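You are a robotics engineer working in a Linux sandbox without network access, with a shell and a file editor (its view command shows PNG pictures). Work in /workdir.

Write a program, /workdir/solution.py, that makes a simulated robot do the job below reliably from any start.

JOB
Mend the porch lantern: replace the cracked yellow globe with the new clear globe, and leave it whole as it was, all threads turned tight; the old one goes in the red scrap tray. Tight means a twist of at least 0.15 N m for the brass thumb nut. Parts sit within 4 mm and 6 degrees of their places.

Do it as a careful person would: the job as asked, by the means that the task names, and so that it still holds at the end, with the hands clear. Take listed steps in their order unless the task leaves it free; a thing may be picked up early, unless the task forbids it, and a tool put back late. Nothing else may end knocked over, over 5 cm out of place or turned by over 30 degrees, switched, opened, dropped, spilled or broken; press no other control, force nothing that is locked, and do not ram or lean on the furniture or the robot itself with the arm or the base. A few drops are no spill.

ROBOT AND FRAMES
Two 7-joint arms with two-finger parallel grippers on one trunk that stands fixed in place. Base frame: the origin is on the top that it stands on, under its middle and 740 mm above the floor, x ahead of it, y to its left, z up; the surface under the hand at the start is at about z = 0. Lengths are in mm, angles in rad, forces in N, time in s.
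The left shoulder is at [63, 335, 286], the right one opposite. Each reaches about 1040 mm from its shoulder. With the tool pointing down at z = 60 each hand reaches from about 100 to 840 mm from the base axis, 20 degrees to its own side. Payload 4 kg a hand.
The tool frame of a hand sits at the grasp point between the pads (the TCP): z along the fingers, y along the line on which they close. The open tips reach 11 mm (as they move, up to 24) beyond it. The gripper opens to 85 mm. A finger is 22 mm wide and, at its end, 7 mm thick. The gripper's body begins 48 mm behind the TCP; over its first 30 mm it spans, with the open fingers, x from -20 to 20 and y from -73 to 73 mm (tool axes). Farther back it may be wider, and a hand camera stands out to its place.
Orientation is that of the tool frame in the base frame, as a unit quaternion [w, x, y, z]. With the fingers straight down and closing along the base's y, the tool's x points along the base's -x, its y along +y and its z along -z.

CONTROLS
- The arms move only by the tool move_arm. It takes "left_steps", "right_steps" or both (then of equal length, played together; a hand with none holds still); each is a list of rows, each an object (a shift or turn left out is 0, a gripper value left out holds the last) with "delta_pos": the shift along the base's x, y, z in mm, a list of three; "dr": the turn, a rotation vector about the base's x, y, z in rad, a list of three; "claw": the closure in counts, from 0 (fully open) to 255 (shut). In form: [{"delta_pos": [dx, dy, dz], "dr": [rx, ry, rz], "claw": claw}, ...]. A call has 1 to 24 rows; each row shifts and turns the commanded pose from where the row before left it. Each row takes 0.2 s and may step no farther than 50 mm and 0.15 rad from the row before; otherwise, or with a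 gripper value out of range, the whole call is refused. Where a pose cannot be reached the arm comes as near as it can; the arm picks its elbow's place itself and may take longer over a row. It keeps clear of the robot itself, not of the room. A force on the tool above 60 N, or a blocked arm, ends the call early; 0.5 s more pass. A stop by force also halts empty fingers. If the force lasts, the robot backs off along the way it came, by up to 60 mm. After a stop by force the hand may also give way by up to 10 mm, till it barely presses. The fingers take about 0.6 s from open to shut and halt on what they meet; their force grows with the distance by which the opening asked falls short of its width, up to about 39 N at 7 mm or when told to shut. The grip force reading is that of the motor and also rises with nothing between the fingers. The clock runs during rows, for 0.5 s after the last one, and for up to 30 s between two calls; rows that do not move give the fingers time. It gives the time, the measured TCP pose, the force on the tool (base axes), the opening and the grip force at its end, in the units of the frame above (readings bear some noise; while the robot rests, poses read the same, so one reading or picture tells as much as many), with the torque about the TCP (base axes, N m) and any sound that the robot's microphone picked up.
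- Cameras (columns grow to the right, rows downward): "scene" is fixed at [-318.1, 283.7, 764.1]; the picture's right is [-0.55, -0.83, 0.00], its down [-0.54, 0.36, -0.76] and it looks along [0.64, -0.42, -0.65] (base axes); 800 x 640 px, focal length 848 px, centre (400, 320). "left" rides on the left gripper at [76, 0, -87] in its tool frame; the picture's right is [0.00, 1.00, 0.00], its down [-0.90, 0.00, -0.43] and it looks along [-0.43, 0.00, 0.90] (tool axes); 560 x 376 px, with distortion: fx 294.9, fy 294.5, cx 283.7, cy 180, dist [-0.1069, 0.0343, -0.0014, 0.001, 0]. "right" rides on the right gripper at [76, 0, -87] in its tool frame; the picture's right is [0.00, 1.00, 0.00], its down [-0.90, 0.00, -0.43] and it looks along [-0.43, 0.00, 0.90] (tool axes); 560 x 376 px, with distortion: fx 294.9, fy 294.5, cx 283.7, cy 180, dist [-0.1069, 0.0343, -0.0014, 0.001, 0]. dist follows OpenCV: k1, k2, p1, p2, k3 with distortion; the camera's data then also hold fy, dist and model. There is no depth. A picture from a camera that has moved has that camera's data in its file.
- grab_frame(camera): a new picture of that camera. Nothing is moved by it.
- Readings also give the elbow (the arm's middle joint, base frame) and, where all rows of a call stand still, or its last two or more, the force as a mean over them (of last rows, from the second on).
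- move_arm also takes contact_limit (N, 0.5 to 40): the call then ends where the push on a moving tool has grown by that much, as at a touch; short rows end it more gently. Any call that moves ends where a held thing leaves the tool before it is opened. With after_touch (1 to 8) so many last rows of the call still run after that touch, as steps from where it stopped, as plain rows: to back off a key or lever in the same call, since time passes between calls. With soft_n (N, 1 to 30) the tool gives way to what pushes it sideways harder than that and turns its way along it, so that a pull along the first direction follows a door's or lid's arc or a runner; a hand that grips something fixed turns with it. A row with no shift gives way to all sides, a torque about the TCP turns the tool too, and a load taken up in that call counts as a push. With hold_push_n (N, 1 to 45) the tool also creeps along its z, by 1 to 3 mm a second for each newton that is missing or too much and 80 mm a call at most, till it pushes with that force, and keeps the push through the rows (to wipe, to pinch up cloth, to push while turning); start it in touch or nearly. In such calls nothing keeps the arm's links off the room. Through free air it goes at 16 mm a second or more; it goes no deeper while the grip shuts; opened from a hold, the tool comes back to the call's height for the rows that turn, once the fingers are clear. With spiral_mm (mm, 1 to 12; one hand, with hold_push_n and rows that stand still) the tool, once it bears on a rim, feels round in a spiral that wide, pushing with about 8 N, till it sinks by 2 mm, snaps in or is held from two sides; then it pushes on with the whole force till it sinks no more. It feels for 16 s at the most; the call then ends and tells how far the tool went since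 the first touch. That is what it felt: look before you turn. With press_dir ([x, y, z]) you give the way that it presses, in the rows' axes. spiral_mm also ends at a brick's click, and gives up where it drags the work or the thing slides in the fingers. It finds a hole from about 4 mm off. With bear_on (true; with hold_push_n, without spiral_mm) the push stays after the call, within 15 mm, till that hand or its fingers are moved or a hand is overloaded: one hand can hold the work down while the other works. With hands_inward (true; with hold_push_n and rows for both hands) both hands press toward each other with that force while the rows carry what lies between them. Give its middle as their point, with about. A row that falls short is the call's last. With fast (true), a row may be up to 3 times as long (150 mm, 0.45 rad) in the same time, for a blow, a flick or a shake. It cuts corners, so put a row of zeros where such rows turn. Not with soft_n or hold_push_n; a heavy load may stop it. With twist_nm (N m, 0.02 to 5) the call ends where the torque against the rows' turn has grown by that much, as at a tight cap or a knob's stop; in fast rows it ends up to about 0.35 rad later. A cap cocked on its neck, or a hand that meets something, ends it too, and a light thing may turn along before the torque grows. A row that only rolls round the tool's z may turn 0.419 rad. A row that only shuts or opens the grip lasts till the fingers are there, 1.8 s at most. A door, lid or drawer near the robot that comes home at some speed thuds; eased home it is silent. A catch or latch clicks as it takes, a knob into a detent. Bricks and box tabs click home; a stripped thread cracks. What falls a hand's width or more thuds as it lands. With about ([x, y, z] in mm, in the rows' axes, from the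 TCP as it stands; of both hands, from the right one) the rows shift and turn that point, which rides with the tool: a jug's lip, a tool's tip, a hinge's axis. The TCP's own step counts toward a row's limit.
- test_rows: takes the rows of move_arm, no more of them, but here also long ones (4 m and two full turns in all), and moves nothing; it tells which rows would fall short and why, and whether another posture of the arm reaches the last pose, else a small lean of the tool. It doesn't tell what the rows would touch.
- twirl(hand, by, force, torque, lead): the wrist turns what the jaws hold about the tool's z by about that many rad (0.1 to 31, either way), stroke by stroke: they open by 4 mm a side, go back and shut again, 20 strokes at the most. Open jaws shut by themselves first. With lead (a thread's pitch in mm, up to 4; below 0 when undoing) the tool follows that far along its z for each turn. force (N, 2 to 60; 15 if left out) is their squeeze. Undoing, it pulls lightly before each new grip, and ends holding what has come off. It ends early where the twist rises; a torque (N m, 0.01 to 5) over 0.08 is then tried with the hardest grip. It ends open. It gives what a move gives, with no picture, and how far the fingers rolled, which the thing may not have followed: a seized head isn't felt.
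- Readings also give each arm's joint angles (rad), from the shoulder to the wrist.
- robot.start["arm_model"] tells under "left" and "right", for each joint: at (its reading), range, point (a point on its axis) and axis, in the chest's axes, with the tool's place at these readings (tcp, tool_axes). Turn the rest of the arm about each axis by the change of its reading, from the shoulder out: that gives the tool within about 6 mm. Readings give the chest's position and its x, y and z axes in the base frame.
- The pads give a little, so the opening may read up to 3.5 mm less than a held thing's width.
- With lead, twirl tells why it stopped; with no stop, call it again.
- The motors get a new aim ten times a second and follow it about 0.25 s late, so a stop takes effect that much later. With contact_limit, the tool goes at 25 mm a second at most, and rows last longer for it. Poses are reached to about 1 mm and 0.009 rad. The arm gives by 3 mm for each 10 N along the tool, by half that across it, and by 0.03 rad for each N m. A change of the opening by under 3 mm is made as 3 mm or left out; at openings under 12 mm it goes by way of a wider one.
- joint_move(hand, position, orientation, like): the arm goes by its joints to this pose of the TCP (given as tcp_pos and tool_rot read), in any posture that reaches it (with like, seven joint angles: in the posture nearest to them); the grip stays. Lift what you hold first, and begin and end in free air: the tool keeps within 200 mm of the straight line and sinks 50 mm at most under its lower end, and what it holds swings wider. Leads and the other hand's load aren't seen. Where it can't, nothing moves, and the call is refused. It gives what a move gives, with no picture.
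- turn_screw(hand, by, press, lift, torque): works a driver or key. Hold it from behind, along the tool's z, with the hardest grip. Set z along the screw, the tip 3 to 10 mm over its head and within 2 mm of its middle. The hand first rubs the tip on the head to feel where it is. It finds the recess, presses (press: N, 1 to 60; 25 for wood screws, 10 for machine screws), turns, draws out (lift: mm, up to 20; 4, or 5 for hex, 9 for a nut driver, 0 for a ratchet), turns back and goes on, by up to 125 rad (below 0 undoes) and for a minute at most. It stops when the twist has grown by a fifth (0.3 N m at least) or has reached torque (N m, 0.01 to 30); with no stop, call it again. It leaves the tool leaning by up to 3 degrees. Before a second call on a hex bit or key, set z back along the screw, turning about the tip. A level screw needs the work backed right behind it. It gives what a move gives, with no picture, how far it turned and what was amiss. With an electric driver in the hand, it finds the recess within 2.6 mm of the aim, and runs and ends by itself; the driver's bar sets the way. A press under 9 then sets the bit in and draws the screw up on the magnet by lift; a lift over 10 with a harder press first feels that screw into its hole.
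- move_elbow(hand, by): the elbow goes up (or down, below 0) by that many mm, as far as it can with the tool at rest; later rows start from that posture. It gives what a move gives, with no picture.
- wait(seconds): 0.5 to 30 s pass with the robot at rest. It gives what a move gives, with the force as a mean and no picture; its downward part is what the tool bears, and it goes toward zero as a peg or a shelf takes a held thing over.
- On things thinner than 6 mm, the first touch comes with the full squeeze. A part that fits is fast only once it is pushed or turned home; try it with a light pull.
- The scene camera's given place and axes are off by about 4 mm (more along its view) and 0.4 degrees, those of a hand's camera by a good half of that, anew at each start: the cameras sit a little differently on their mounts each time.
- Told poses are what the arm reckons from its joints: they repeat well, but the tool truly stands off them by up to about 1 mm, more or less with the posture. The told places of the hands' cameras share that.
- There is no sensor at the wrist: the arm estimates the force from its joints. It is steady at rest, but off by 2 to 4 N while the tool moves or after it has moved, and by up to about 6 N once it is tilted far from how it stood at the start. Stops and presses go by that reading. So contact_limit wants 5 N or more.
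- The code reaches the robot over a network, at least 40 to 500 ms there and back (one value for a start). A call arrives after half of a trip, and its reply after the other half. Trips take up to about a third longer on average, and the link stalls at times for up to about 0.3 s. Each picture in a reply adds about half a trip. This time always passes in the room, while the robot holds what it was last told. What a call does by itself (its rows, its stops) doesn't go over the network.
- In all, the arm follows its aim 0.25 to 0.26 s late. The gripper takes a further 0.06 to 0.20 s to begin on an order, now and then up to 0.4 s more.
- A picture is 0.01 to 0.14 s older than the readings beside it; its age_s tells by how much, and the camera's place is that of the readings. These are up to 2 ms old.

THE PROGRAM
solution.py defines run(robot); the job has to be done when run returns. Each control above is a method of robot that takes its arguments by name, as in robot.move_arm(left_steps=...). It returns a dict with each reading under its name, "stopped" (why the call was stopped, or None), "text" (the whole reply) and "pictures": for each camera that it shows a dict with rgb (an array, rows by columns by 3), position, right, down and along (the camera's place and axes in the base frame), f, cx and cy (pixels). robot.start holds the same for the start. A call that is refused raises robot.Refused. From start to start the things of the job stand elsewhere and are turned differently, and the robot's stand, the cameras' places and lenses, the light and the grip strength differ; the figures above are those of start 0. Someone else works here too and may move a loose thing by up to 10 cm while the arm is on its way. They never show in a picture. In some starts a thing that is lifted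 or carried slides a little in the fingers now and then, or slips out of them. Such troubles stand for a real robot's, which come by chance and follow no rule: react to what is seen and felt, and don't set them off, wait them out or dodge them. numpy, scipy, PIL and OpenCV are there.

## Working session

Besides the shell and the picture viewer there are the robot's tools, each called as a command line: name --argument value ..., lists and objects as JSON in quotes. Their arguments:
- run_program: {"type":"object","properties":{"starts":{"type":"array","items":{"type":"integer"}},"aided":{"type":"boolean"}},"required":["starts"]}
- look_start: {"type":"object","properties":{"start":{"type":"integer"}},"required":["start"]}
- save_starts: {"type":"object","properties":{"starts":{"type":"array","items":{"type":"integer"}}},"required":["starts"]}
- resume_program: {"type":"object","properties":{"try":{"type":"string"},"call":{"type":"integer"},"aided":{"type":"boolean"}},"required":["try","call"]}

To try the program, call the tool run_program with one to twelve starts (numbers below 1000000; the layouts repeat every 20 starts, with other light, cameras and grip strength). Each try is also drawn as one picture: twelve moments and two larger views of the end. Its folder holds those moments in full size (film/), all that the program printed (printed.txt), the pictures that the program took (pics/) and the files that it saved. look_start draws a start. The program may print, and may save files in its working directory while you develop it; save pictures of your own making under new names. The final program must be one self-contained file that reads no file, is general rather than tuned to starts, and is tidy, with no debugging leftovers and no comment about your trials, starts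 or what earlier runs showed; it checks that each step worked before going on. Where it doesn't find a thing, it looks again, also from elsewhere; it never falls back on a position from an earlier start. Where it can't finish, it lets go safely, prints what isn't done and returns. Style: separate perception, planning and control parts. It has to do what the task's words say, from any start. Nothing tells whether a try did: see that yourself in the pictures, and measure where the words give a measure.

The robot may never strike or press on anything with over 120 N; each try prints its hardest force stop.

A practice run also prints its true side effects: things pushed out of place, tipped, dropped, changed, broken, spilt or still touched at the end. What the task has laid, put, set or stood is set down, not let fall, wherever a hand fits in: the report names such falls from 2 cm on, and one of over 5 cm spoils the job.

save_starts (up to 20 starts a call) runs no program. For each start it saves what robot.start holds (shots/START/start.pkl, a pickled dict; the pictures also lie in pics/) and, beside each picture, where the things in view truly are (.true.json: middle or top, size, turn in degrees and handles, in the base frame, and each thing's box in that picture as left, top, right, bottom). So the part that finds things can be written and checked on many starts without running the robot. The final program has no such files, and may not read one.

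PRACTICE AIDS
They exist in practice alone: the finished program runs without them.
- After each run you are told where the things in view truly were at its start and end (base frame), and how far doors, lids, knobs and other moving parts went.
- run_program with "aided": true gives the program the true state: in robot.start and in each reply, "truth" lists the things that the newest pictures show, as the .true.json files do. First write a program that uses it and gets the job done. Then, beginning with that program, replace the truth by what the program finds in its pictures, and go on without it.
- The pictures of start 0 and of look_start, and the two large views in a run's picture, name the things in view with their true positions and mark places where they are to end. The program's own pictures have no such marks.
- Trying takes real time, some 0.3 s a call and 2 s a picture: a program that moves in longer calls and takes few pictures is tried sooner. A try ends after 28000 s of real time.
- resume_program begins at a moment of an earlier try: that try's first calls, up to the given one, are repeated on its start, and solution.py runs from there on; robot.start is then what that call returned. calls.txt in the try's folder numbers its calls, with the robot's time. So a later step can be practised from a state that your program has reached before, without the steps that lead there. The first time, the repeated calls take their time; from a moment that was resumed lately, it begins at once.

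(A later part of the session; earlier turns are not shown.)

View /workdir/viz/a.png

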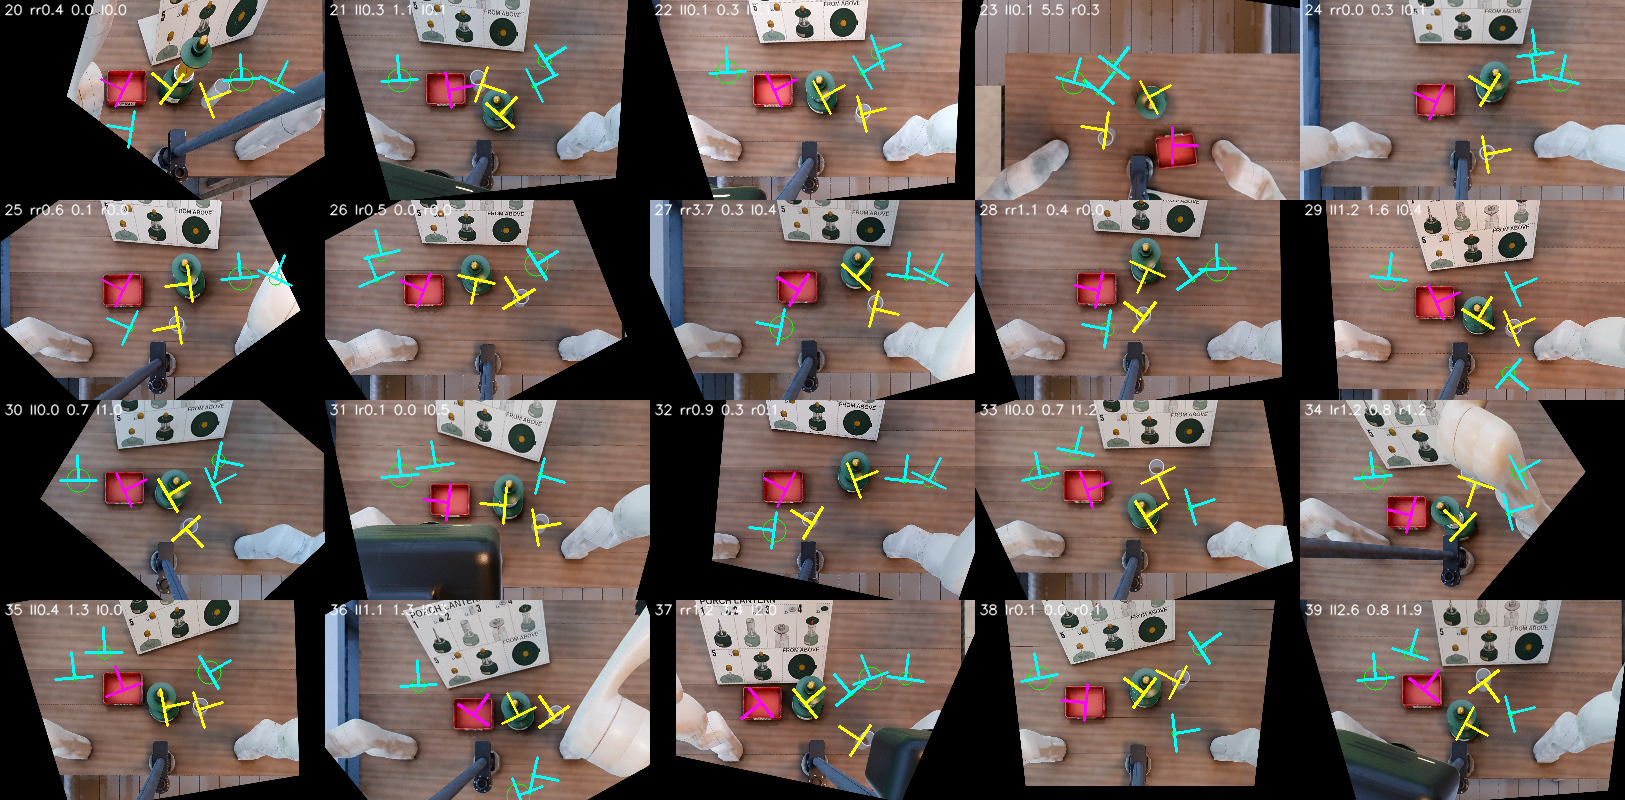

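```bash
cd /workdir && wc -l src/*.py && cat src/00_head.py src/10_shapes.py src/20_view.py
```

```text
   40 src/00_head.py
  114 src/10_shapes.py
  176 src/20_view.py
   74 src/30_find.py
  107 src/35_world.py
  102 src/40_plan.py
  178 src/50_arm.py
  441 src/60_job.py
 1232 total
"""Mend the porch lantern.

The lantern is a stack on a central rod: globe, reflector, hood and thumb nut. The program takes
the stack apart, sets the cracked globe in the scrap tray, builds the stack up again round the
clear globe and turns the nut tight. Lengths are in mm, angles in rad, all in the base frame.
"""
import functools
import math
from dataclasses import dataclass, field

import cv2
import numpy as np
from scipy.spatial.transform import Rotation

UP = np.array([0.0, 0.0, 1.0])


def turn(vector):
    """The rotation matrix of a rotation vector."""
    return Rotation.from_rotvec(vector).as_matrix()


def unit(vector):
    return vector / np.linalg.norm(vector, axis=-1, keepdims=True)


def wrap(angle):
    return (angle + math.pi) % math.tau - math.pi


class Trouble(Exception):
    """A step did not work."""


def pointing_down(heading):
    """The tool's axes with the fingers down and the camera standing out toward the heading."""
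    c, s = math.cos(heading), math.sin(heading)
    return np.array([[c, s, 0.0], [s, -c, 0.0], [0.0, 0.0, -1.0]])


# ======================================================================================
# The things
# ======================================================================================

@dataclass(eq=False)
class Shape:
    """A thing that is round, or rounded, about its axis. Pairs are (radius, height over its foot)."""
    name: str
    colour: str
    profile: list           # the outer wall, from the foot up
    contour: list           # rings whose hull is a clear outline in a picture
    creases: list           # rings that show as edges inside the outline
    paint: list             # rings on which the colour shows
    hollow: bool = False
    stretch: float = 1.0    # length over width
    squareness: float = 2   # the exponent of its rings, 2 for circles

    @property
    def radius(self):
        return max(r for r, _ in self.profile)

    @property
    def height(self):
        return self.profile[-1][1]

    def radial(self, x, y):
        """The radius of the ring through (x, y)."""
        n = self.squareness
        return (np.abs(x / self.stretch) ** n + np.abs(y) ** n) ** (1 / n)


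NUT_WALL = [(13, 0.5), (13, 14.5), (11.2, 17.5), (6.8, 20.8), (2, 22)]
GLOBE_WALL = [(28, 0), (28, 75)]
TRAY_WALL = [(58, 0), (60, 30)]
NUT = Shape("brass thumb nut", "yellow", NUT_WALL, NUT_WALL, [], [(13, 8), (11, 18), (6, 21.4)])
HOOD = Shape("hood", "green", [(50, 0), (50, 2), (22, 12), (22, 23), (20.3, 25)],
             [(50, 0), (50, 2)], [(20.3, 25), (3.5, 25)], [(44, 4.2), (32, 8.5), (17, 25)])
REFLECTOR = Shape("reflector", "pale",
                  [(23.5, 0), (23.5, 6), (29.5, 6.01), (29.5, 8.5), (13, 8.51), (13, 20)],
                  [(29.5, 6), (29.5, 8.5)], [(5.5, 20)], [(25, 8.6), (19, 8.6), (9.5, 20)])
OLD_GLOBE = Shape("cracked globe", "yellow", GLOBE_WALL, GLOBE_WALL, [(28, 75), (25, 75)],
                  [(28, 30), (28, 55), (24.9, 30), (24.9, 55)], hollow=True)
NEW_GLOBE = Shape("clear globe", "pale", GLOBE_WALL, GLOBE_WALL, [(28, 75), (25, 75)],
                  [(28, 45), (28, 60), (26.5, 75)], hollow=True)
BASE = Shape("lantern", "green",
             [(58, 0), (58, 40), (52, 51), (35, 60), (36, 72), (36, 80), (9, 80.01), (9, 130),
              (5, 133), (5, 169), (3, 169.01), (3, 182)],
             [(58, 2), (58, 40), (52, 51)], [(36, 80)], [(51, 51.6), (44, 55.4)])
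TRAY = Shape("scrap tray", "red", TRAY_WALL, TRAY_WALL, [(60, 30)], [(22, 4), (44, 4), (58, 30)],
             hollow=True, stretch=1.25, squareness=12)

# How high each part's foot stands in the whole lantern.
SEAT = {OLD_GLOBE: 72.0, NEW_GLOBE: 72.0, REFLECTOR: 141.0, HOOD: 148.0, NUT: 173.0}
THREAD_START = 179.0        # the height of the nut's foot where its thread begins to take
THREAD_PITCH = 1.0
TRAY_FLOOR = 4.0
TABLE_MIDDLE, TABLE_REACH = (200, 0), 600       # the square in which things are looked for


@dataclass
class Body:
    """A shape at a place: the middle of its foot and its own axes."""
    shape: Shape
    foot: np.ndarray
    axes: np.ndarray = field(default_factory=lambda: np.eye(3))

    @property
    def axis(self):
        return self.axes[:, 2]

    @property
    def middle(self):
        return self.foot + self.axis * self.shape.height / 2

    def ring(self, radius, height, count=72):
        """Points and tangents of a ring round the axis."""
        angle = np.linspace(0, math.tau, count, endpoint=False)
        x, y = np.cos(angle), np.sin(angle)
        spokes = (np.column_stack([x, y]) / self.shape.radial(x, y)[:, None]) @ self.axes[:, :2].T
        tangents = unit(np.roll(spokes, -1, axis=0) - np.roll(spokes, 1, axis=0))
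        return self.foot + height * self.axis + radius * spokes, tangents

    def contains(self, points):
        x, y, z = np.moveaxis((points - self.foot) @ self.axes, -1, 0)
        radial = self.shape.radial(x, y)
        radii, heights = np.transpose(self.shape.profile)
        wall = np.interp(z, heights, radii, left=0, right=0)
        inside = (radial < wall - 0.6) & (z > 0.3) & (z < self.shape.height - 0.3)
        return inside & (radial > wall - 3) if self.shape.hollow else inside

    def gap(self, points):
        """About how far the points are from the cylinder round the body."""
        x, y, z = np.moveaxis((points - self.foot) @ self.axes, -1, 0)
        return np.maximum(self.shape.radial(x, y) - self.shape.radius,
                          np.abs(z - self.shape.height / 2) - self.shape.height / 2)

    def moved(self, move, pivot):
        """The body after a move: a shift and a rotation vector about the pivot."""
        spin = turn(move[3:])
        return Body(self.shape, pivot + move[:3] + spin @ (self.foot - pivot), spin @ self.axes)

    def shifted(self, shift):
        return Body(self.shape, self.foot + shift, self.axes)


def standing(shape, xy, height=0.0):
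    return Body(shape, np.array([xy[0], xy[1], height], float))


def stack(xy, parts):
    """The lantern's base at xy with these parts on it."""
    return [standing(BASE, xy)] + [standing(part, xy, SEAT[part]) for part in parts]


# ======================================================================================
# Perception
# ======================================================================================

WOOD = np.array([150.0, 112.0, 100.0], np.float32)


class View:
    """A picture with its camera, balanced so that the table's wood has a standard colour."""

    def __init__(self, picture, offset=(0, 0, 0), blinds=()):
        self.axes = np.column_stack([picture["right"], picture["down"], picture["along"]])
        self.eye = np.asarray(picture["position"], float) + self.axes @ np.asarray(offset, float)
        self.focal = np.float32([picture["f"], picture.get("fy", picture["f"])])
        self.centre = np.float32([picture["cx"], picture["cy"]])
        self.distortion = np.float32(picture.get("dist", np.zeros(5)))
        self.blinds = list(blinds)
        self.size = np.array(picture["rgb"].shape[1::-1])
        self.rgb = self._balanced(cv2.GaussianBlur(picture["rgb"].astype(np.float32), (0, 0), 0.7))
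        self.edges, self.colour = functools.cache(self._edges), functools.cache(self._colour)

    @staticmethod
    def _balanced(rgb):
        r, g, b = (rgb[::4, ::4] + 1).reshape(-1, 3).T
        wood = (r > 1.15 * g) & (r < 1.75 * g) & (b > 0.7 * g) & (b < 1.08 * g) & (g > 25)
        if wood.mean() < 0.03:
            return rgb
        return rgb * (WOOD / np.median([r[wood], g[wood], b[wood]], axis=1)).astype(np.float32)

    def _edges(self, shiny):
        """The gradient's structure tensor; for shiny brass that of the hue, free of highlights."""
        image = self.rgb
        if shiny:
            r, g, b = np.moveaxis(image + 3, 2, 0)
            image = 250 * np.clip(2 * b / (r + g), 0.4, 0.75)[..., None]
        gx, gy = (np.atleast_3d(cv2.Sobel(image, cv2.CV_32F, *order, scale=1 / 8))
                  for order in ((1, 0), (0, 1)))
        return np.dstack([(gx * gx).mean(2), (gx * gy).mean(2), (gy * gy).mean(2)])

    def _colour(self, name):
        """Where the picture has this colour, from 0 to 1."""
        r, g, b = np.moveaxis(self.rgb + 4, 2, 0)
        margins = {
            "green": lambda: np.minimum(g / r - 1.1, g / b - 0.9),
            "yellow": lambda: np.minimum(0.72 - b / g, g / r - 0.55),
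            "red": lambda: np.minimum(r / g - 1.85, b / g - 0.4),
            "pale": lambda: np.minimum.reduce([b / r - 0.85, 1.22 - g / r, g / WOOD[1] - 1.15]),
            "wood": lambda: np.minimum.reduce([r / g - 1.17, 1.62 - r / g, b / g - 0.76,
                                               1.08 - b / g, g / WOOD[1] - 0.35,
                                               1.65 - g / WOOD[1]]) * 3,
        }
        return np.clip(0.5 + margins[name]() / 0.1, 0, 1).astype(np.float32)

    def project(self, points):
        x, y, depth = (self.axes.T @ (points - self.eye).reshape(-1, 3).T).astype(np.float32)
        depth = np.maximum(depth, 1)
        x, y = x / depth, y / depth
        k1, k2, p1, p2, k3 = self.distortion
        r2 = np.minimum(x * x + y * y, 3)
        gain = 1 + r2 * (k1 + r2 * (k2 + r2 * k3)) + 2 * p1 * y + 2 * p2 * x
        column = (x * gain + p2 * r2) * self.focal[0] + self.centre[0]
        row = (y * gain + p1 * r2) * self.focal[1] + self.centre[1]
        return np.stack([column, row], axis=-1).reshape(*points.shape[:-1], 2)

    def sample(self, image, points):
        """The image's values at a two-dimensional array of points in space."""
        return cv2.remap(image, self.project(points), None, cv2.INTER_LINEAR)

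    def frames(self, points):
        pixels = self.project(points)
        return ((pixels > 2) & (pixels < self.size - 3)).all(axis=-1)

    def sees(self, points, bodies=()):
        """Which points lie in the picture, hidden neither by the bodies nor by the own hand."""
        seen = self.frames(points)
        steps = np.concatenate([np.arange(1, 30, 1.5), np.arange(30, 260, 2.5)])
        rays = points[:, None] + steps[:, None] * unit(self.eye - points)[:, None]
        for body in [*bodies, *self.blinds]:
            seen &= ~body.contains(rays).any(axis=1)
        return seen


@dataclass
class Fingers:
    """The room that a hand's fingers take up, as far as they hide things from its camera."""
    tcp: np.ndarray
    axes: np.ndarray
    opening: float

    def contains(self, points):
        x, y, z = np.moveaxis((points - self.tcp) @ self.axes, -1, 0)
        side = np.abs(y) - self.opening / 2
        pads = (np.abs(x) < 13) & (side > -1.5) & (side < 16) & (z < tip_reach(self.opening) + 2)
        links = (np.abs(x) < 20) & (side > -3) & (np.abs(y) < 78) & (z < -8)
        return pads | links | ((np.abs(x) < 30) & (np.abs(y) < 78) & (z < -46))


def tip_reach(opening):
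    """How far the fingertips reach beyond the TCP."""
    return float(np.interp(opening, [0, 26, 44, 56, 70, 85], [24, 23.5, 22, 20, 16.5, 11]))


def outline(view, body):
    """Points and tangents along the body's edges as this view would show them."""
    rim = np.vstack([body.ring(r, z)[0] for r, z in body.shape.contour])
    corners = rim[cv2.convexHull(view.project(rim), returnPoints=False)[:, 0]]
    corners = np.vstack([corners, corners[:1]])
    run = np.linalg.norm(np.diff(view.project(corners), axis=0), axis=1)
    run = np.concatenate([[0], np.cumsum(run)])

    def along(marks):
        return np.column_stack([np.interp(marks, run, c, period=run[-1]) for c in corners.T])

    marks = np.linspace(0, run[-1], 80, endpoint=False)
    pieces = [(along(marks), unit(along(marks + 0.5) - along(marks - 0.5) + 1e-9))]
    pieces += [body.ring(r, z, int(16 + 1.6 * r)) for r, z in body.shape.creases]
    return np.vstack([p for p, _ in pieces]), np.vstack([t for _, t in pieces])


class Match:
    """Rates how well the edges of a group of bodies lie on the edges of a picture."""

    def __init__(self, view, bodies, others, pivot, shiny=False):
        edges = [outline(view, body) for body in bodies]
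        points, tangents = np.vstack([p for p, _ in edges]), np.vstack([t for _, t in edges])
        seen = view.sees(points, [*bodies, *others])
        points, tangents = points[seen], tangents[seen]
        tx, ty = unit(view.project(points + tangents) - view.project(points - tangents) + 1e-9).T
        self.view, self.pivot, self.arms = view, pivot, points - pivot
        self.tensor = view.edges(shiny)
        self.across = np.column_stack([ty * ty, -2 * tx * ty, tx * tx]).astype(np.float32)

    def rate(self, moves):
        """A rating from 0 to 1 for each move: a shift and a rotation vector about the pivot."""
        if len(self.arms) < 24:
            return np.zeros(len(moves))
        points = self.arms @ turn(moves[:, 3:]).transpose(0, 2, 1) + moves[:, None, :3] + self.pivot
        energy = np.einsum("mpk,pk->mp", self.view.sample(self.tensor, points), self.across)
        strength = np.sqrt(np.maximum(energy, 0))
        return (strength / (strength + 6)).mean(axis=1)


def best_move(rate, spans, rounds=7):
    """The best rated mix of the given moves, each weighted between -1 and 1, and its rating."""
    spans = np.asarray(spans, float)
    random = np.random.default_rng(0)
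    count = 90 * len(spans)
    weights = random.uniform(-1, 1, (6 * count, len(spans)))
    weights[0] = 0
    for _ in range(rounds):
        ratings = rate(weights @ spans)
        elite = weights[np.argsort(-ratings)[:24]]
        steps = elite[random.integers(24, size=count)] - elite[random.integers(24, size=count)]
        parents = elite[np.minimum(random.geometric(0.25, count) - 1, 23)]
        weights = np.vstack([elite, parents + steps * random.uniform(0.1, 1, (count, 1))])
    return elite[0] @ spans, float(ratings.max())


def shifts(*vectors):
    return [np.concatenate([v, np.zeros(3)]) for v in vectors]


def tilts(*vectors):
    return [np.concatenate([np.zeros(3), v]) for v in vectors]


def fit(view, bodies, spans, others=(), pivot=None, shiny=False):
    """Move the bodies as one, within the spans, onto the picture's edges."""
    spans = np.asarray(spans, float)
    for scale in (1.0, 0.2):
        match = Match(view, bodies, others, bodies[0].foot if pivot is None else pivot, shiny)
        move, rating = best_move(match.rate, spans * scale)
        bodies = [body.moved(move, match.pivot) for body in bodies]
    return bodies, rating
```

```bash
cd /workdir && cat src/30_find.py src/35_world.py src/40_plan.py
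```

```text
def paint_points(body, count):
    return np.vstack([body.ring(r, z, count)[0] for r, z in body.shape.paint])


def colour_share(view, bodies, others=()):
    """The share of the bodies' visible surface that has the right colour."""
    right = []
    for body in bodies:
        points = paint_points(body, 32)
        points = points[view.sees(points, [*bodies, *others])]
        if len(points):
            right.extend(view.sample(view.colour(body.shape.colour), points[None])[0])
    return float(np.mean(right)) if len(right) > 8 else 0.0


def sight(view, bodies, reach, others=()):
    """The bodies where this view shows them, within a reach along the table, and how surely."""
    spans, guesses = shifts([reach, 0, 0], [0, reach, 0]), [bodies]
    if bodies[0].shape is TRAY:
        spans += tilts(UP * math.pi / 8)
        guesses = [[bodies[0].moved(*tilts(UP * k * math.pi / 4), bodies[0].foot)] for k in range(4)]
    fits = [fit(view, guess, spans, others, shiny=bodies[0].shape is NUT) for guess in guesses]
    bodies, rating = max(fits, key=lambda f: f[1])
    return bodies, rating * math.sqrt(colour_share(view, bodies, others))


def likely_shifts(views, bodies, reach, count):
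    """Shifts along the table that put the bodies on their colours, with bare table round them."""
    marks = np.arange(-reach, reach, 8.0)
    grid = np.stack([*np.meshgrid(marks, marks), np.zeros((len(marks),) * 2)], axis=-1)
    shape = bodies[0].shape
    surround = np.vstack([bodies[0].ring(shape.radius * shape.stretch + 14, z, 10)[0]
                          for z in (0, shape.height / 2)])

    def share(view, colour, points):
        return np.mean([view.sample(view.colour(colour), grid + p) for p in points], axis=0)

    total = 0
    for view in views:
        coloured = np.mean([share(view, b.shape.colour, paint_points(b, 8)) for b in bodies], axis=0)
        total += coloured ** 2 * (0.2 + share(view, "wood", surround))
    total = cv2.GaussianBlur(total, (0, 0), 0.6)
    peaks = (total == cv2.dilate(total, np.ones((9, 9)))) & (total > 0.08)
    return grid[peaks][np.argsort(-total[peaks])[:count]]


def search(views, bodies, reach, others=()):
    """Places where the views show the bodies, as (bodies, how surely), the surest first."""
    found = []
    for shift in likely_shifts(views, bodies, reach, 6):
        guess = [body.shifted(shift) for body in bodies]
        if any(other.gap(guess[0].foot) < 0 for other in others if other.shape is not TRAY):
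            continue
        slack = 30 if bodies[0].shape is TRAY else 14
        sightings = sorted((sight(view, guess, slack, others) for view in views), key=lambda s: -s[1])
        found.append((sightings[0][0], float(np.mean([surety for _, surety in sightings[:2]]))))
    return sorted(found, key=lambda s: -s[1])


class Room:
    """Free space: a point is free where a camera sees past it to the table's wood."""

    def __init__(self):
        self.masks = []

    def add(self, view):
        wood = cv2.blur(view.colour("wood"), (5, 5)) > 0.6
        self.masks.append((view, wood.astype(np.float32)))

    def witnesses(self, points):
        """How many views show each point of a two-dimensional array as free."""
        return sum(view.sample(mask, points) for view, mask in self.masks)


class World:
    """Where the things are, as far as the pictures have told."""

    SURE, CERTAIN = 0.42, 0.55

    def __init__(self):
        self.room = Room()
        self.loose = {}         # the things that stand by themselves, by their shapes
        self.mounted = [OLD_GLOBE, REFLECTOR, HOOD, NUT]
        self.nut_rise = 0.0     # how far the nut has come up its thread
        self.ruled_out = []     # what was taken for a thing from afar, and was not

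    def knows(self, shape):
        return (BASE if shape in self.mounted else shape) in self.loose

    def body(self, shape):
        if shape not in self.mounted:
            return self.loose[shape]
        return standing(shape, self.loose[BASE].foot, SEAT[shape] + self.nut_rise * (shape is NUT))

    def bodies(self, without=()):
        return [self.body(shape) for shape in [*self.loose, *self.mounted]
                if self.knows(shape) and shape not in without]

    def group(self, shape):
        """The shapes by which a thing is recognised; the first of them stands by itself."""
        if shape is BASE or shape in self.mounted:
            return [BASE] + [part for part in self.mounted if part is not NUT]
        return [shape]

    def remove(self, part):
        self.loose.pop(part, None)
        if part in self.mounted:
            self.mounted.remove(part)

    def track(self, view, shape, reach, held=()):
        """Bring a thing's place up to date from a near view. Tells whether it was seen."""
        group = self.group(shape)
        bodies, others = [self.body(s) for s in group], [*self.bodies(group), *held]
        found = [sight(view, bodies, reach, others)]
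        if found[0][1] < self.CERTAIN:
            found += search([view], bodies, 160, others)
        bodies, surety = max(found, key=lambda f: f[1])
        if surety < self.SURE:
            self.ruled_out.append(self.loose.pop(group[0]))
            return False
        self.loose[group[0]] = bodies[0]
        return True

    def discover(self, views, shape):
        """Look for a thing all over the table. Tells whether it was seen."""
        group = self.group(shape)
        guess = stack(TABLE_MIDDLE, group[1:]) if group[0] is BASE else [standing(shape, TABLE_MIDDLE)]
        for bodies, surety in search(views, guess, TABLE_REACH, self.bodies(group)):
            known_false = any(b.shape is group[0] and math.dist(b.foot, bodies[0].foot) < 20
                              for b in self.ruled_out)
            if surety > (self.CERTAIN if known_false else self.SURE):
                self.loose[group[0]] = bodies[0]
                return True
        return False

    def shows(self, view, part):
        """Whether the view shows the part itself where it is thought to be."""
        return sight(view, [self.body(part)], 2.5, self.bodies([part]))[1] > self.SURE


class Hold:
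    """How a part sits between the fingers, in the tool's axes."""

    def __init__(self, body, view, tcp, axes):
        self.shape = body.shape
        self.taken = Body(body.shape, (body.foot - tcp) @ axes * [1, 0, 1], axes.T @ body.axes)
        self.part = self.taken
        x, y, z = axes.T
        looks, _ = fit(view, [self.placed(tcp, axes)], shifts(2.5 * x, 2 * y, 2 * z))
        self.bias = (looks[0].foot - self.placed(tcp, axes).foot) @ axes

    def placed(self, tcp, axes):
        """The part in the base frame, for this pose of the tool."""
        return Body(self.shape, tcp + axes @ self.part.foot, axes @ self.part.axes)

    def follow(self, view, tcp, axes):
        """Compare the part's outline with that at the grip. Tells whether the part has slid."""
        x, y, z = axes.T
        guess = self.placed(tcp, axes).shifted(axes @ self.bias)
        _, unmoved = fit(view, [guess], shifts(0.2 * x, 0.2 * y))
        spans = shifts(5 * x, 0.5 * y) + tilts(0.4 * y) + shifts(5 * z) * (self.shape is not NUT)
        (slid,), rating = fit(view, [guess], spans, pivot=tcp + 16 * z)
        if rating < unmoved + 0.05:
            return False
        self.part = Body(self.shape, (slid.foot - tcp) @ axes - self.bias, axes.T @ slid.axes)
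        return True

    def tool_pose(self, foot, heading):
        """The tool's pose that holds the part upright with its foot at this point."""
        axes = pointing_down(heading)
        axes = turn(np.cross(axes @ self.part.axis, UP)) @ axes
        return foot - axes @ self.part.foot, axes


def camera_error(sightings):
    """A thing's true xy and the camera's offset, from (seen place, camera's axes) pairs."""
    matrix = np.vstack([np.hstack([np.eye(3)[:, :2], -axes]) for _, axes in sightings])
    solution = np.linalg.lstsq(matrix, np.concatenate([p for p, _ in sightings]), rcond=None)[0]
    return solution[:2], solution[2:]


# ======================================================================================
# Planning
# ======================================================================================

@dataclass(frozen=True)
class Grip:
    height: float           # of the TCP over the part's foot
    width: float
    squeeze: float = 0.0    # the opening asked


GLASS_GRIP = Grip(70, 56, 51.5)
GRIPS = {NUT: Grip(27.5, 26), HOOD: Grip(35, 44), REFLECTOR: Grip(33, 26),
         OLD_GLOBE: GLASS_GRIP, NEW_GLOBE: GLASS_GRIP}
FINGER_ROOM = 20.0          # how much wider than a part the fingers come down round it
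CLEAR_HEIGHT = 285.0        # nothing on the table stands as high
LANTERN_HOVER = 250.0       # the TCP's height for a close look at the lantern


def hand_points(opening):
    """Points on the hand in the tool's axes, in three shells: its skin and two margins."""
    finger = opening / 2 + 11
    skin = [(x, side * y, z) for side in (-1, 1) for x in (-12, 12)
            for y, z in ((finger, 18), (finger + 6, -5), (70, -30), (73, -50), (73, -75))]
    skin += [(50 * math.cos(a), 50 * math.sin(a), z) for a in np.arange(8) * math.tau / 8
             for z in (-90, -150)]
    skin += [(x, y, z) for x, z in ((70, -62), (100, -75), (100, -115)) for y in (-25, 0, 25)]
    skin = np.array(skin)
    return np.array([skin + margin * unit(skin * [1, 1, 0]) for margin in (3, 15, 32)])


def crowding(world, tcp, heading, opening, target):
    """How near the hand would come to things other than the target."""
    points = tcp + hand_points(opening) @ pointing_down(heading).T
    group = [*world.group(target), target]
    unseen = (world.room.witnesses(points) < 0.5) & (points[..., 2] < CLEAR_HEIGHT)
    unseen &= np.linalg.norm((points - tcp)[..., :2], axis=-1) > 62
    known = np.any([body.gap(points) < 0 for body in world.bodies(group)] or [unseen], axis=0)
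    return float((unseen + 3.0 * known).sum(axis=1) @ [1.0, 0.3, 0.1])


def headings(world, arm, tcp, opening, target):
    """The headings at which the hand can work at this point, the roomiest first."""
    bearing = arm.bearing(tcp)
    rolls = [roll for roll in np.arange(-11, 12) * 0.25 if arm.posture(tcp, bearing + roll)]
    rolls.sort(key=lambda roll: crowding(world, tcp, bearing + roll, opening, target) + 0.7 * abs(roll))
    return [bearing + roll for roll in rolls]


def strain(arm, tcp):
    """How awkward it is for the arm to work at this point; infinite if it cannot."""
    if not all(arm.posture(tcp + lift * UP, arm.bearing(tcp)) for lift in (0, 90)):
        return math.inf
    out = math.dist(tcp[:2], arm.shoulder[:2])
    return abs(out - 400) + 6 * max(0, 280 - out)


def within_reach(arm, tcp):
    """The point itself, or else the nearest one toward the shoulder that the arm can reach."""
    inward = unit((arm.shoulder - tcp) * [1, 1, 0])
    points = (tcp + distance * inward for distance in range(0, 300, 10))
    return next((p for p in points if arm.posture(p, arm.bearing(p))), tcp)


def best_arm(arms, places, at_work):
    def cost(arm):
        return max(strain(arm, place) for place in places) + 120 * (arm is not at_work)

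    arm = min(arms, key=cost)
    if math.isinf(cost(arm)):
        raise Trouble("no arm reaches that far")
    return arm


def free_spot(world, arm, near):
    """A bare place on the table, with room for the hand, handy to the arm and near this point."""
    marks = np.arange(-480, 481, 20.0)
    spots = np.array([(near[0] + x, near[1] + y, 0.0) for x in marks for y in marks])

    def free_share(rings, witnesses):
        points = np.vstack([standing(HOOD, (0, 0)).ring(r, z, 24)[0] for r, z in rings])
        return (world.room.witnesses(spots[:, None] + points) > witnesses - 0.5).mean(axis=1)

    disc, chimney = [(r, 0) for r in (15, 40, 65, 90)], [(100, z) for z in (80, 160, 240)]
    cost = np.where(free_share(disc, 1) > 0.97, 0.0, math.inf)
    cost += 400 * (1 - free_share(disc, 2)) + 1000 * (1 - free_share(chimney, 1))
    cost += [strain(arm, spot + 20 * UP) + math.dist(spot[:2], near[:2]) for spot in spots]
    cost[np.linalg.norm(spots - arm.rest_place * [1, -1, 0], axis=1) < 260] = math.inf
    for body in world.bodies():
        cost[body.gap(spots + UP) < (125 if body.shape.height > 40 else 85)] = math.inf
    # The robot's post and the feet of its arms.
    fixtures = arm.shoulder[:2] * [[0, 0], [1, 1], [1, -1]]
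    cost[np.linalg.norm(spots[:, None, :2] - fixtures, axis=-1).min(axis=1) < 180] = math.inf
    # The floor may look like the table, so keep to the part that is known to carry things.
    carried = np.vstack([fixtures, *(body.foot[:2] for body in world.bodies())])
    beyond = spots[:, :2] - np.clip(spots[:, :2], carried.min(axis=0), carried.max(axis=0))
    cost += np.abs(beyond) @ [5.0, 1.5]
    if np.isinf(cost.min()):
        raise Trouble("there is no free place on the table")
    return spots[np.argmin(cost)]
```

```bash
cd /workdir && cat src/50_arm.py
```

```text
# ======================================================================================
# Control
# ======================================================================================

class Link:
    """The robot with its newest readings."""

    def __init__(self, robot):
        self.robot = robot
        self.readings = robot.start

    def call(self, control, **arguments):
        try:
            reply = getattr(self.robot, control)(**arguments)
        except self.robot.Refused as refusal:
            raise Trouble(f"{control} was refused: {refusal}") from refusal
        if "left_tcp_pos" in reply:
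            self.readings = reply
        return reply


class Arm:
    """One arm with its gripper and camera."""

    STICTION = np.array([0.8, 0.8, 0.3])    # how far the tool may stick off its aim
    GIVE = 0.35                             # mm for each newton along the tool

    def __init__(self, link, hand, model):
        self.link, self.hand = link, hand
        points = np.array(model["point"])
        self.shoulder = np.array([*points[0, :2], link.readings["chest position"][2]])
        self.upper_arm = np.linalg.norm(points[3] - points[1])
        self.forearm = np.linalg.norm(points[5] - points[3])
        self.wrist = np.linalg.norm(model["tcp"] - points[5])
        self.sense = math.copysign(1, model["axis"][0][2])
        self.rest_place = self.shoulder + [220, math.copysign(140, self.shoulder[1]), 190]
        self.camera_offset, self.calibrated = np.zeros(3), False
        self.aim, self.aim_axes = self.tcp, self.axes

    def reading(self, name):
        return np.array(self.link.readings[f"{self.hand}_{name}"], float)

    @property
    def tcp(self):
        return self.reading("tcp_pos")

    @property
    def axes(self):
        return Rotation.from_quat(np.roll(self.reading("tool_rot"), -1)).as_matrix()

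    @property
    def opening(self):
        return float(self.reading("opening"))

    @property
    def heading(self):
        return math.atan2(self.aim_axes[1, 0], self.aim_axes[0, 0])

    def bearing(self, point):
        return math.atan2(point[1] - self.shoulder[1], point[0] - self.shoulder[0])

    def posture(self, tcp, heading):
        """The joint angles with the elbow straight up and the fingers down, or None."""
        out = math.dist(tcp[:2], self.shoulder[:2])
        rise = tcp[2] + self.wrist - self.shoulder[2]
        a, b = self.upper_arm, self.forearm
        cosine = (out * out + rise * rise - a * a - b * b) / (2 * a * b)
        if not math.cos(2.51) < cosine < math.cos(0.35) or out < 200:
            return None
        elbow = math.acos(cosine)
        lean = math.atan2(out, rise) - math.atan2(b * math.sin(elbow), a + b * cosine)
        bearing = self.bearing(tcp)
        roll = wrap(heading - bearing)
        if abs(roll) > 2.9 or math.pi - lean - elbow > 2.0:
            return None
        return [self.sense * bearing, lean, 0, elbow, 0, math.pi - lean - elbow, self.sense * roll]

    def look(self):
        picture = self.link.call("grab_frame", camera=self.hand)["pictures"][self.hand]
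        return View(picture, self.camera_offset, [Fingers(self.tcp, self.axes, self.opening)])

    def holds(self, width):
        return width - 4 < self.opening < width + 2

    def play(self, rows, **options):
        """Play rows and keep track of the commanded pose. Tells whether they were stopped."""
        for first in range(0, len(rows), 24):
            part = rows[first:first + 24]
            reply = self.link.call("move_arm", **{f"{self.hand}_steps": part}, **options)
            for row in part:
                self.aim = self.aim + row.get("delta_pos", 0)
                self.aim_axes = turn(row.get("dr", [0, 0, 0])) @ self.aim_axes
            self.aim = np.clip(self.aim, self.tcp - self.STICTION, self.tcp + self.STICTION)
            lag = Rotation.from_matrix(self.axes @ self.aim_axes.T).as_rotvec()
            if np.linalg.norm(lag) > 0.03:
                self.aim_axes = turn(lag * UP if math.hypot(*lag[:2]) < 0.03 else lag) @ self.aim_axes
            if reply["stopped"]:
                return True
        self.aim[2] -= self.GIVE * options.get("hold_push_n", 0)
        return False

    def rows_to(self, tcp, axes=None, stride=45.0):
        shift = np.asarray(tcp, float) - self.aim
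        spin = np.zeros(3) if axes is None else Rotation.from_matrix(axes @ self.aim_axes.T).as_rotvec()
        count = max(1, math.ceil(np.linalg.norm(shift) / stride), math.ceil(np.linalg.norm(spin) / 0.14))
        return [{"delta_pos": (shift / count).tolist(), "dr": (spin / count).tolist()}] * count

    def rows_round(self, angle, stride=0.41):
        """Rows that roll the tool, counterclockwise as seen from behind it."""
        count = max(1, math.ceil(abs(angle) / stride))
        return [{"dr": (-self.aim_axes[:, 2] * angle / count).tolist()}] * count

    @staticmethod
    def claw(opening):
        return {"claw": int(np.clip(round((85.2 - opening) / 0.334), 0, 255))}

    def set_opening(self, opening):
        self.play([self.claw(opening)])

    def can_reach(self, tcp):
        """Whether the straight way there is clear of the robot itself."""
        rows = self.rows_to(tcp, stride=1000)
        return "would fall short" not in self.link.call("test_rows", **{f"{self.hand}_steps": rows})["text"]

    def move(self, tcp, axes=None, stride=45.0, opening=None):
        """Go straight there through free air."""
        rows = self.rows_to(tcp, axes, stride)
        if opening is not None:
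            rows = [{**row, **self.claw(opening)} for row in rows]
        if self.play(rows) or np.linalg.norm(self.tcp - tcp) > 7:
            raise Trouble(f"the {self.hand} hand did not get to {np.round(tcp)}")

    def rise(self, height, stride=45.0):
        if self.tcp[2] < height - 2:
            self.move(np.array([*self.aim[:2], height]), stride=stride)

    def centre(self, xy, tolerance=0.45):
        """Take out the sideways error that friction in the joints leaves."""
        for _ in range(3):
            miss = np.append(xy - self.tcp[:2], 0)
            if np.linalg.norm(miss) < tolerance:
                break
            self.play([{"delta_pos": (miss * (0.55 if np.linalg.norm(miss) < 1.5 else 0.8)).tolist()}])

    def lower(self, height):
        """Go down till the height is reached or the tool touches. Tells whether it touched."""
        return self.play(self.rows_to([*self.aim[:2], height], stride=10), contact_limit=6.0)

    def feel_for_hole(self):
        self.play([{"delta_pos": [0, 0, 0]}] * 2, hold_push_n=8.0, spiral_mm=3.5, press_dir=[0, 0, -1])

    def screw(self, angle, push, torque=None, stride=0.41):
        """Turn what the fingers hold while pressing on it. Tells how far it went and if it stopped."""
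        before = self.heading
        options = {"twist_nm": torque} if torque else {}
        stopped = self.play(self.rows_round(angle, stride), hold_push_n=push, **options)
        turned = angle / 2 + wrap(self.heading - before - angle / 2)
        return abs(turned), stopped

    def jump(self, tcp, heading):
        """Go there by the joints, into the posture with the elbow up."""
        like = self.posture(tcp, heading)
        if like is None:
            raise Trouble(f"the {self.hand} hand cannot reach {np.round(tcp)}")
        axes = pointing_down(heading)
        reply = self.link.call("joint_move", hand=self.hand, position=[float(v) for v in tcp], like=like,
                               orientation=np.roll(Rotation.from_matrix(axes).as_quat(), 1).tolist())
        self.aim, self.aim_axes = np.array(tcp, float), axes
        if reply["stopped"] or np.linalg.norm(self.tcp - tcp) > 7:
            self.aim, self.aim_axes = self.tcp, self.axes
            raise Trouble(f"the {self.hand} hand did not get to {np.round(tcp)}")

    def rest(self):
        """Go out of the way, with the camera looking over the table."""
        if math.dist(self.tcp, self.rest_place) > 10:
            self.jump(self.rest_place, math.copysign(1.25, self.shoulder[1]))
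```

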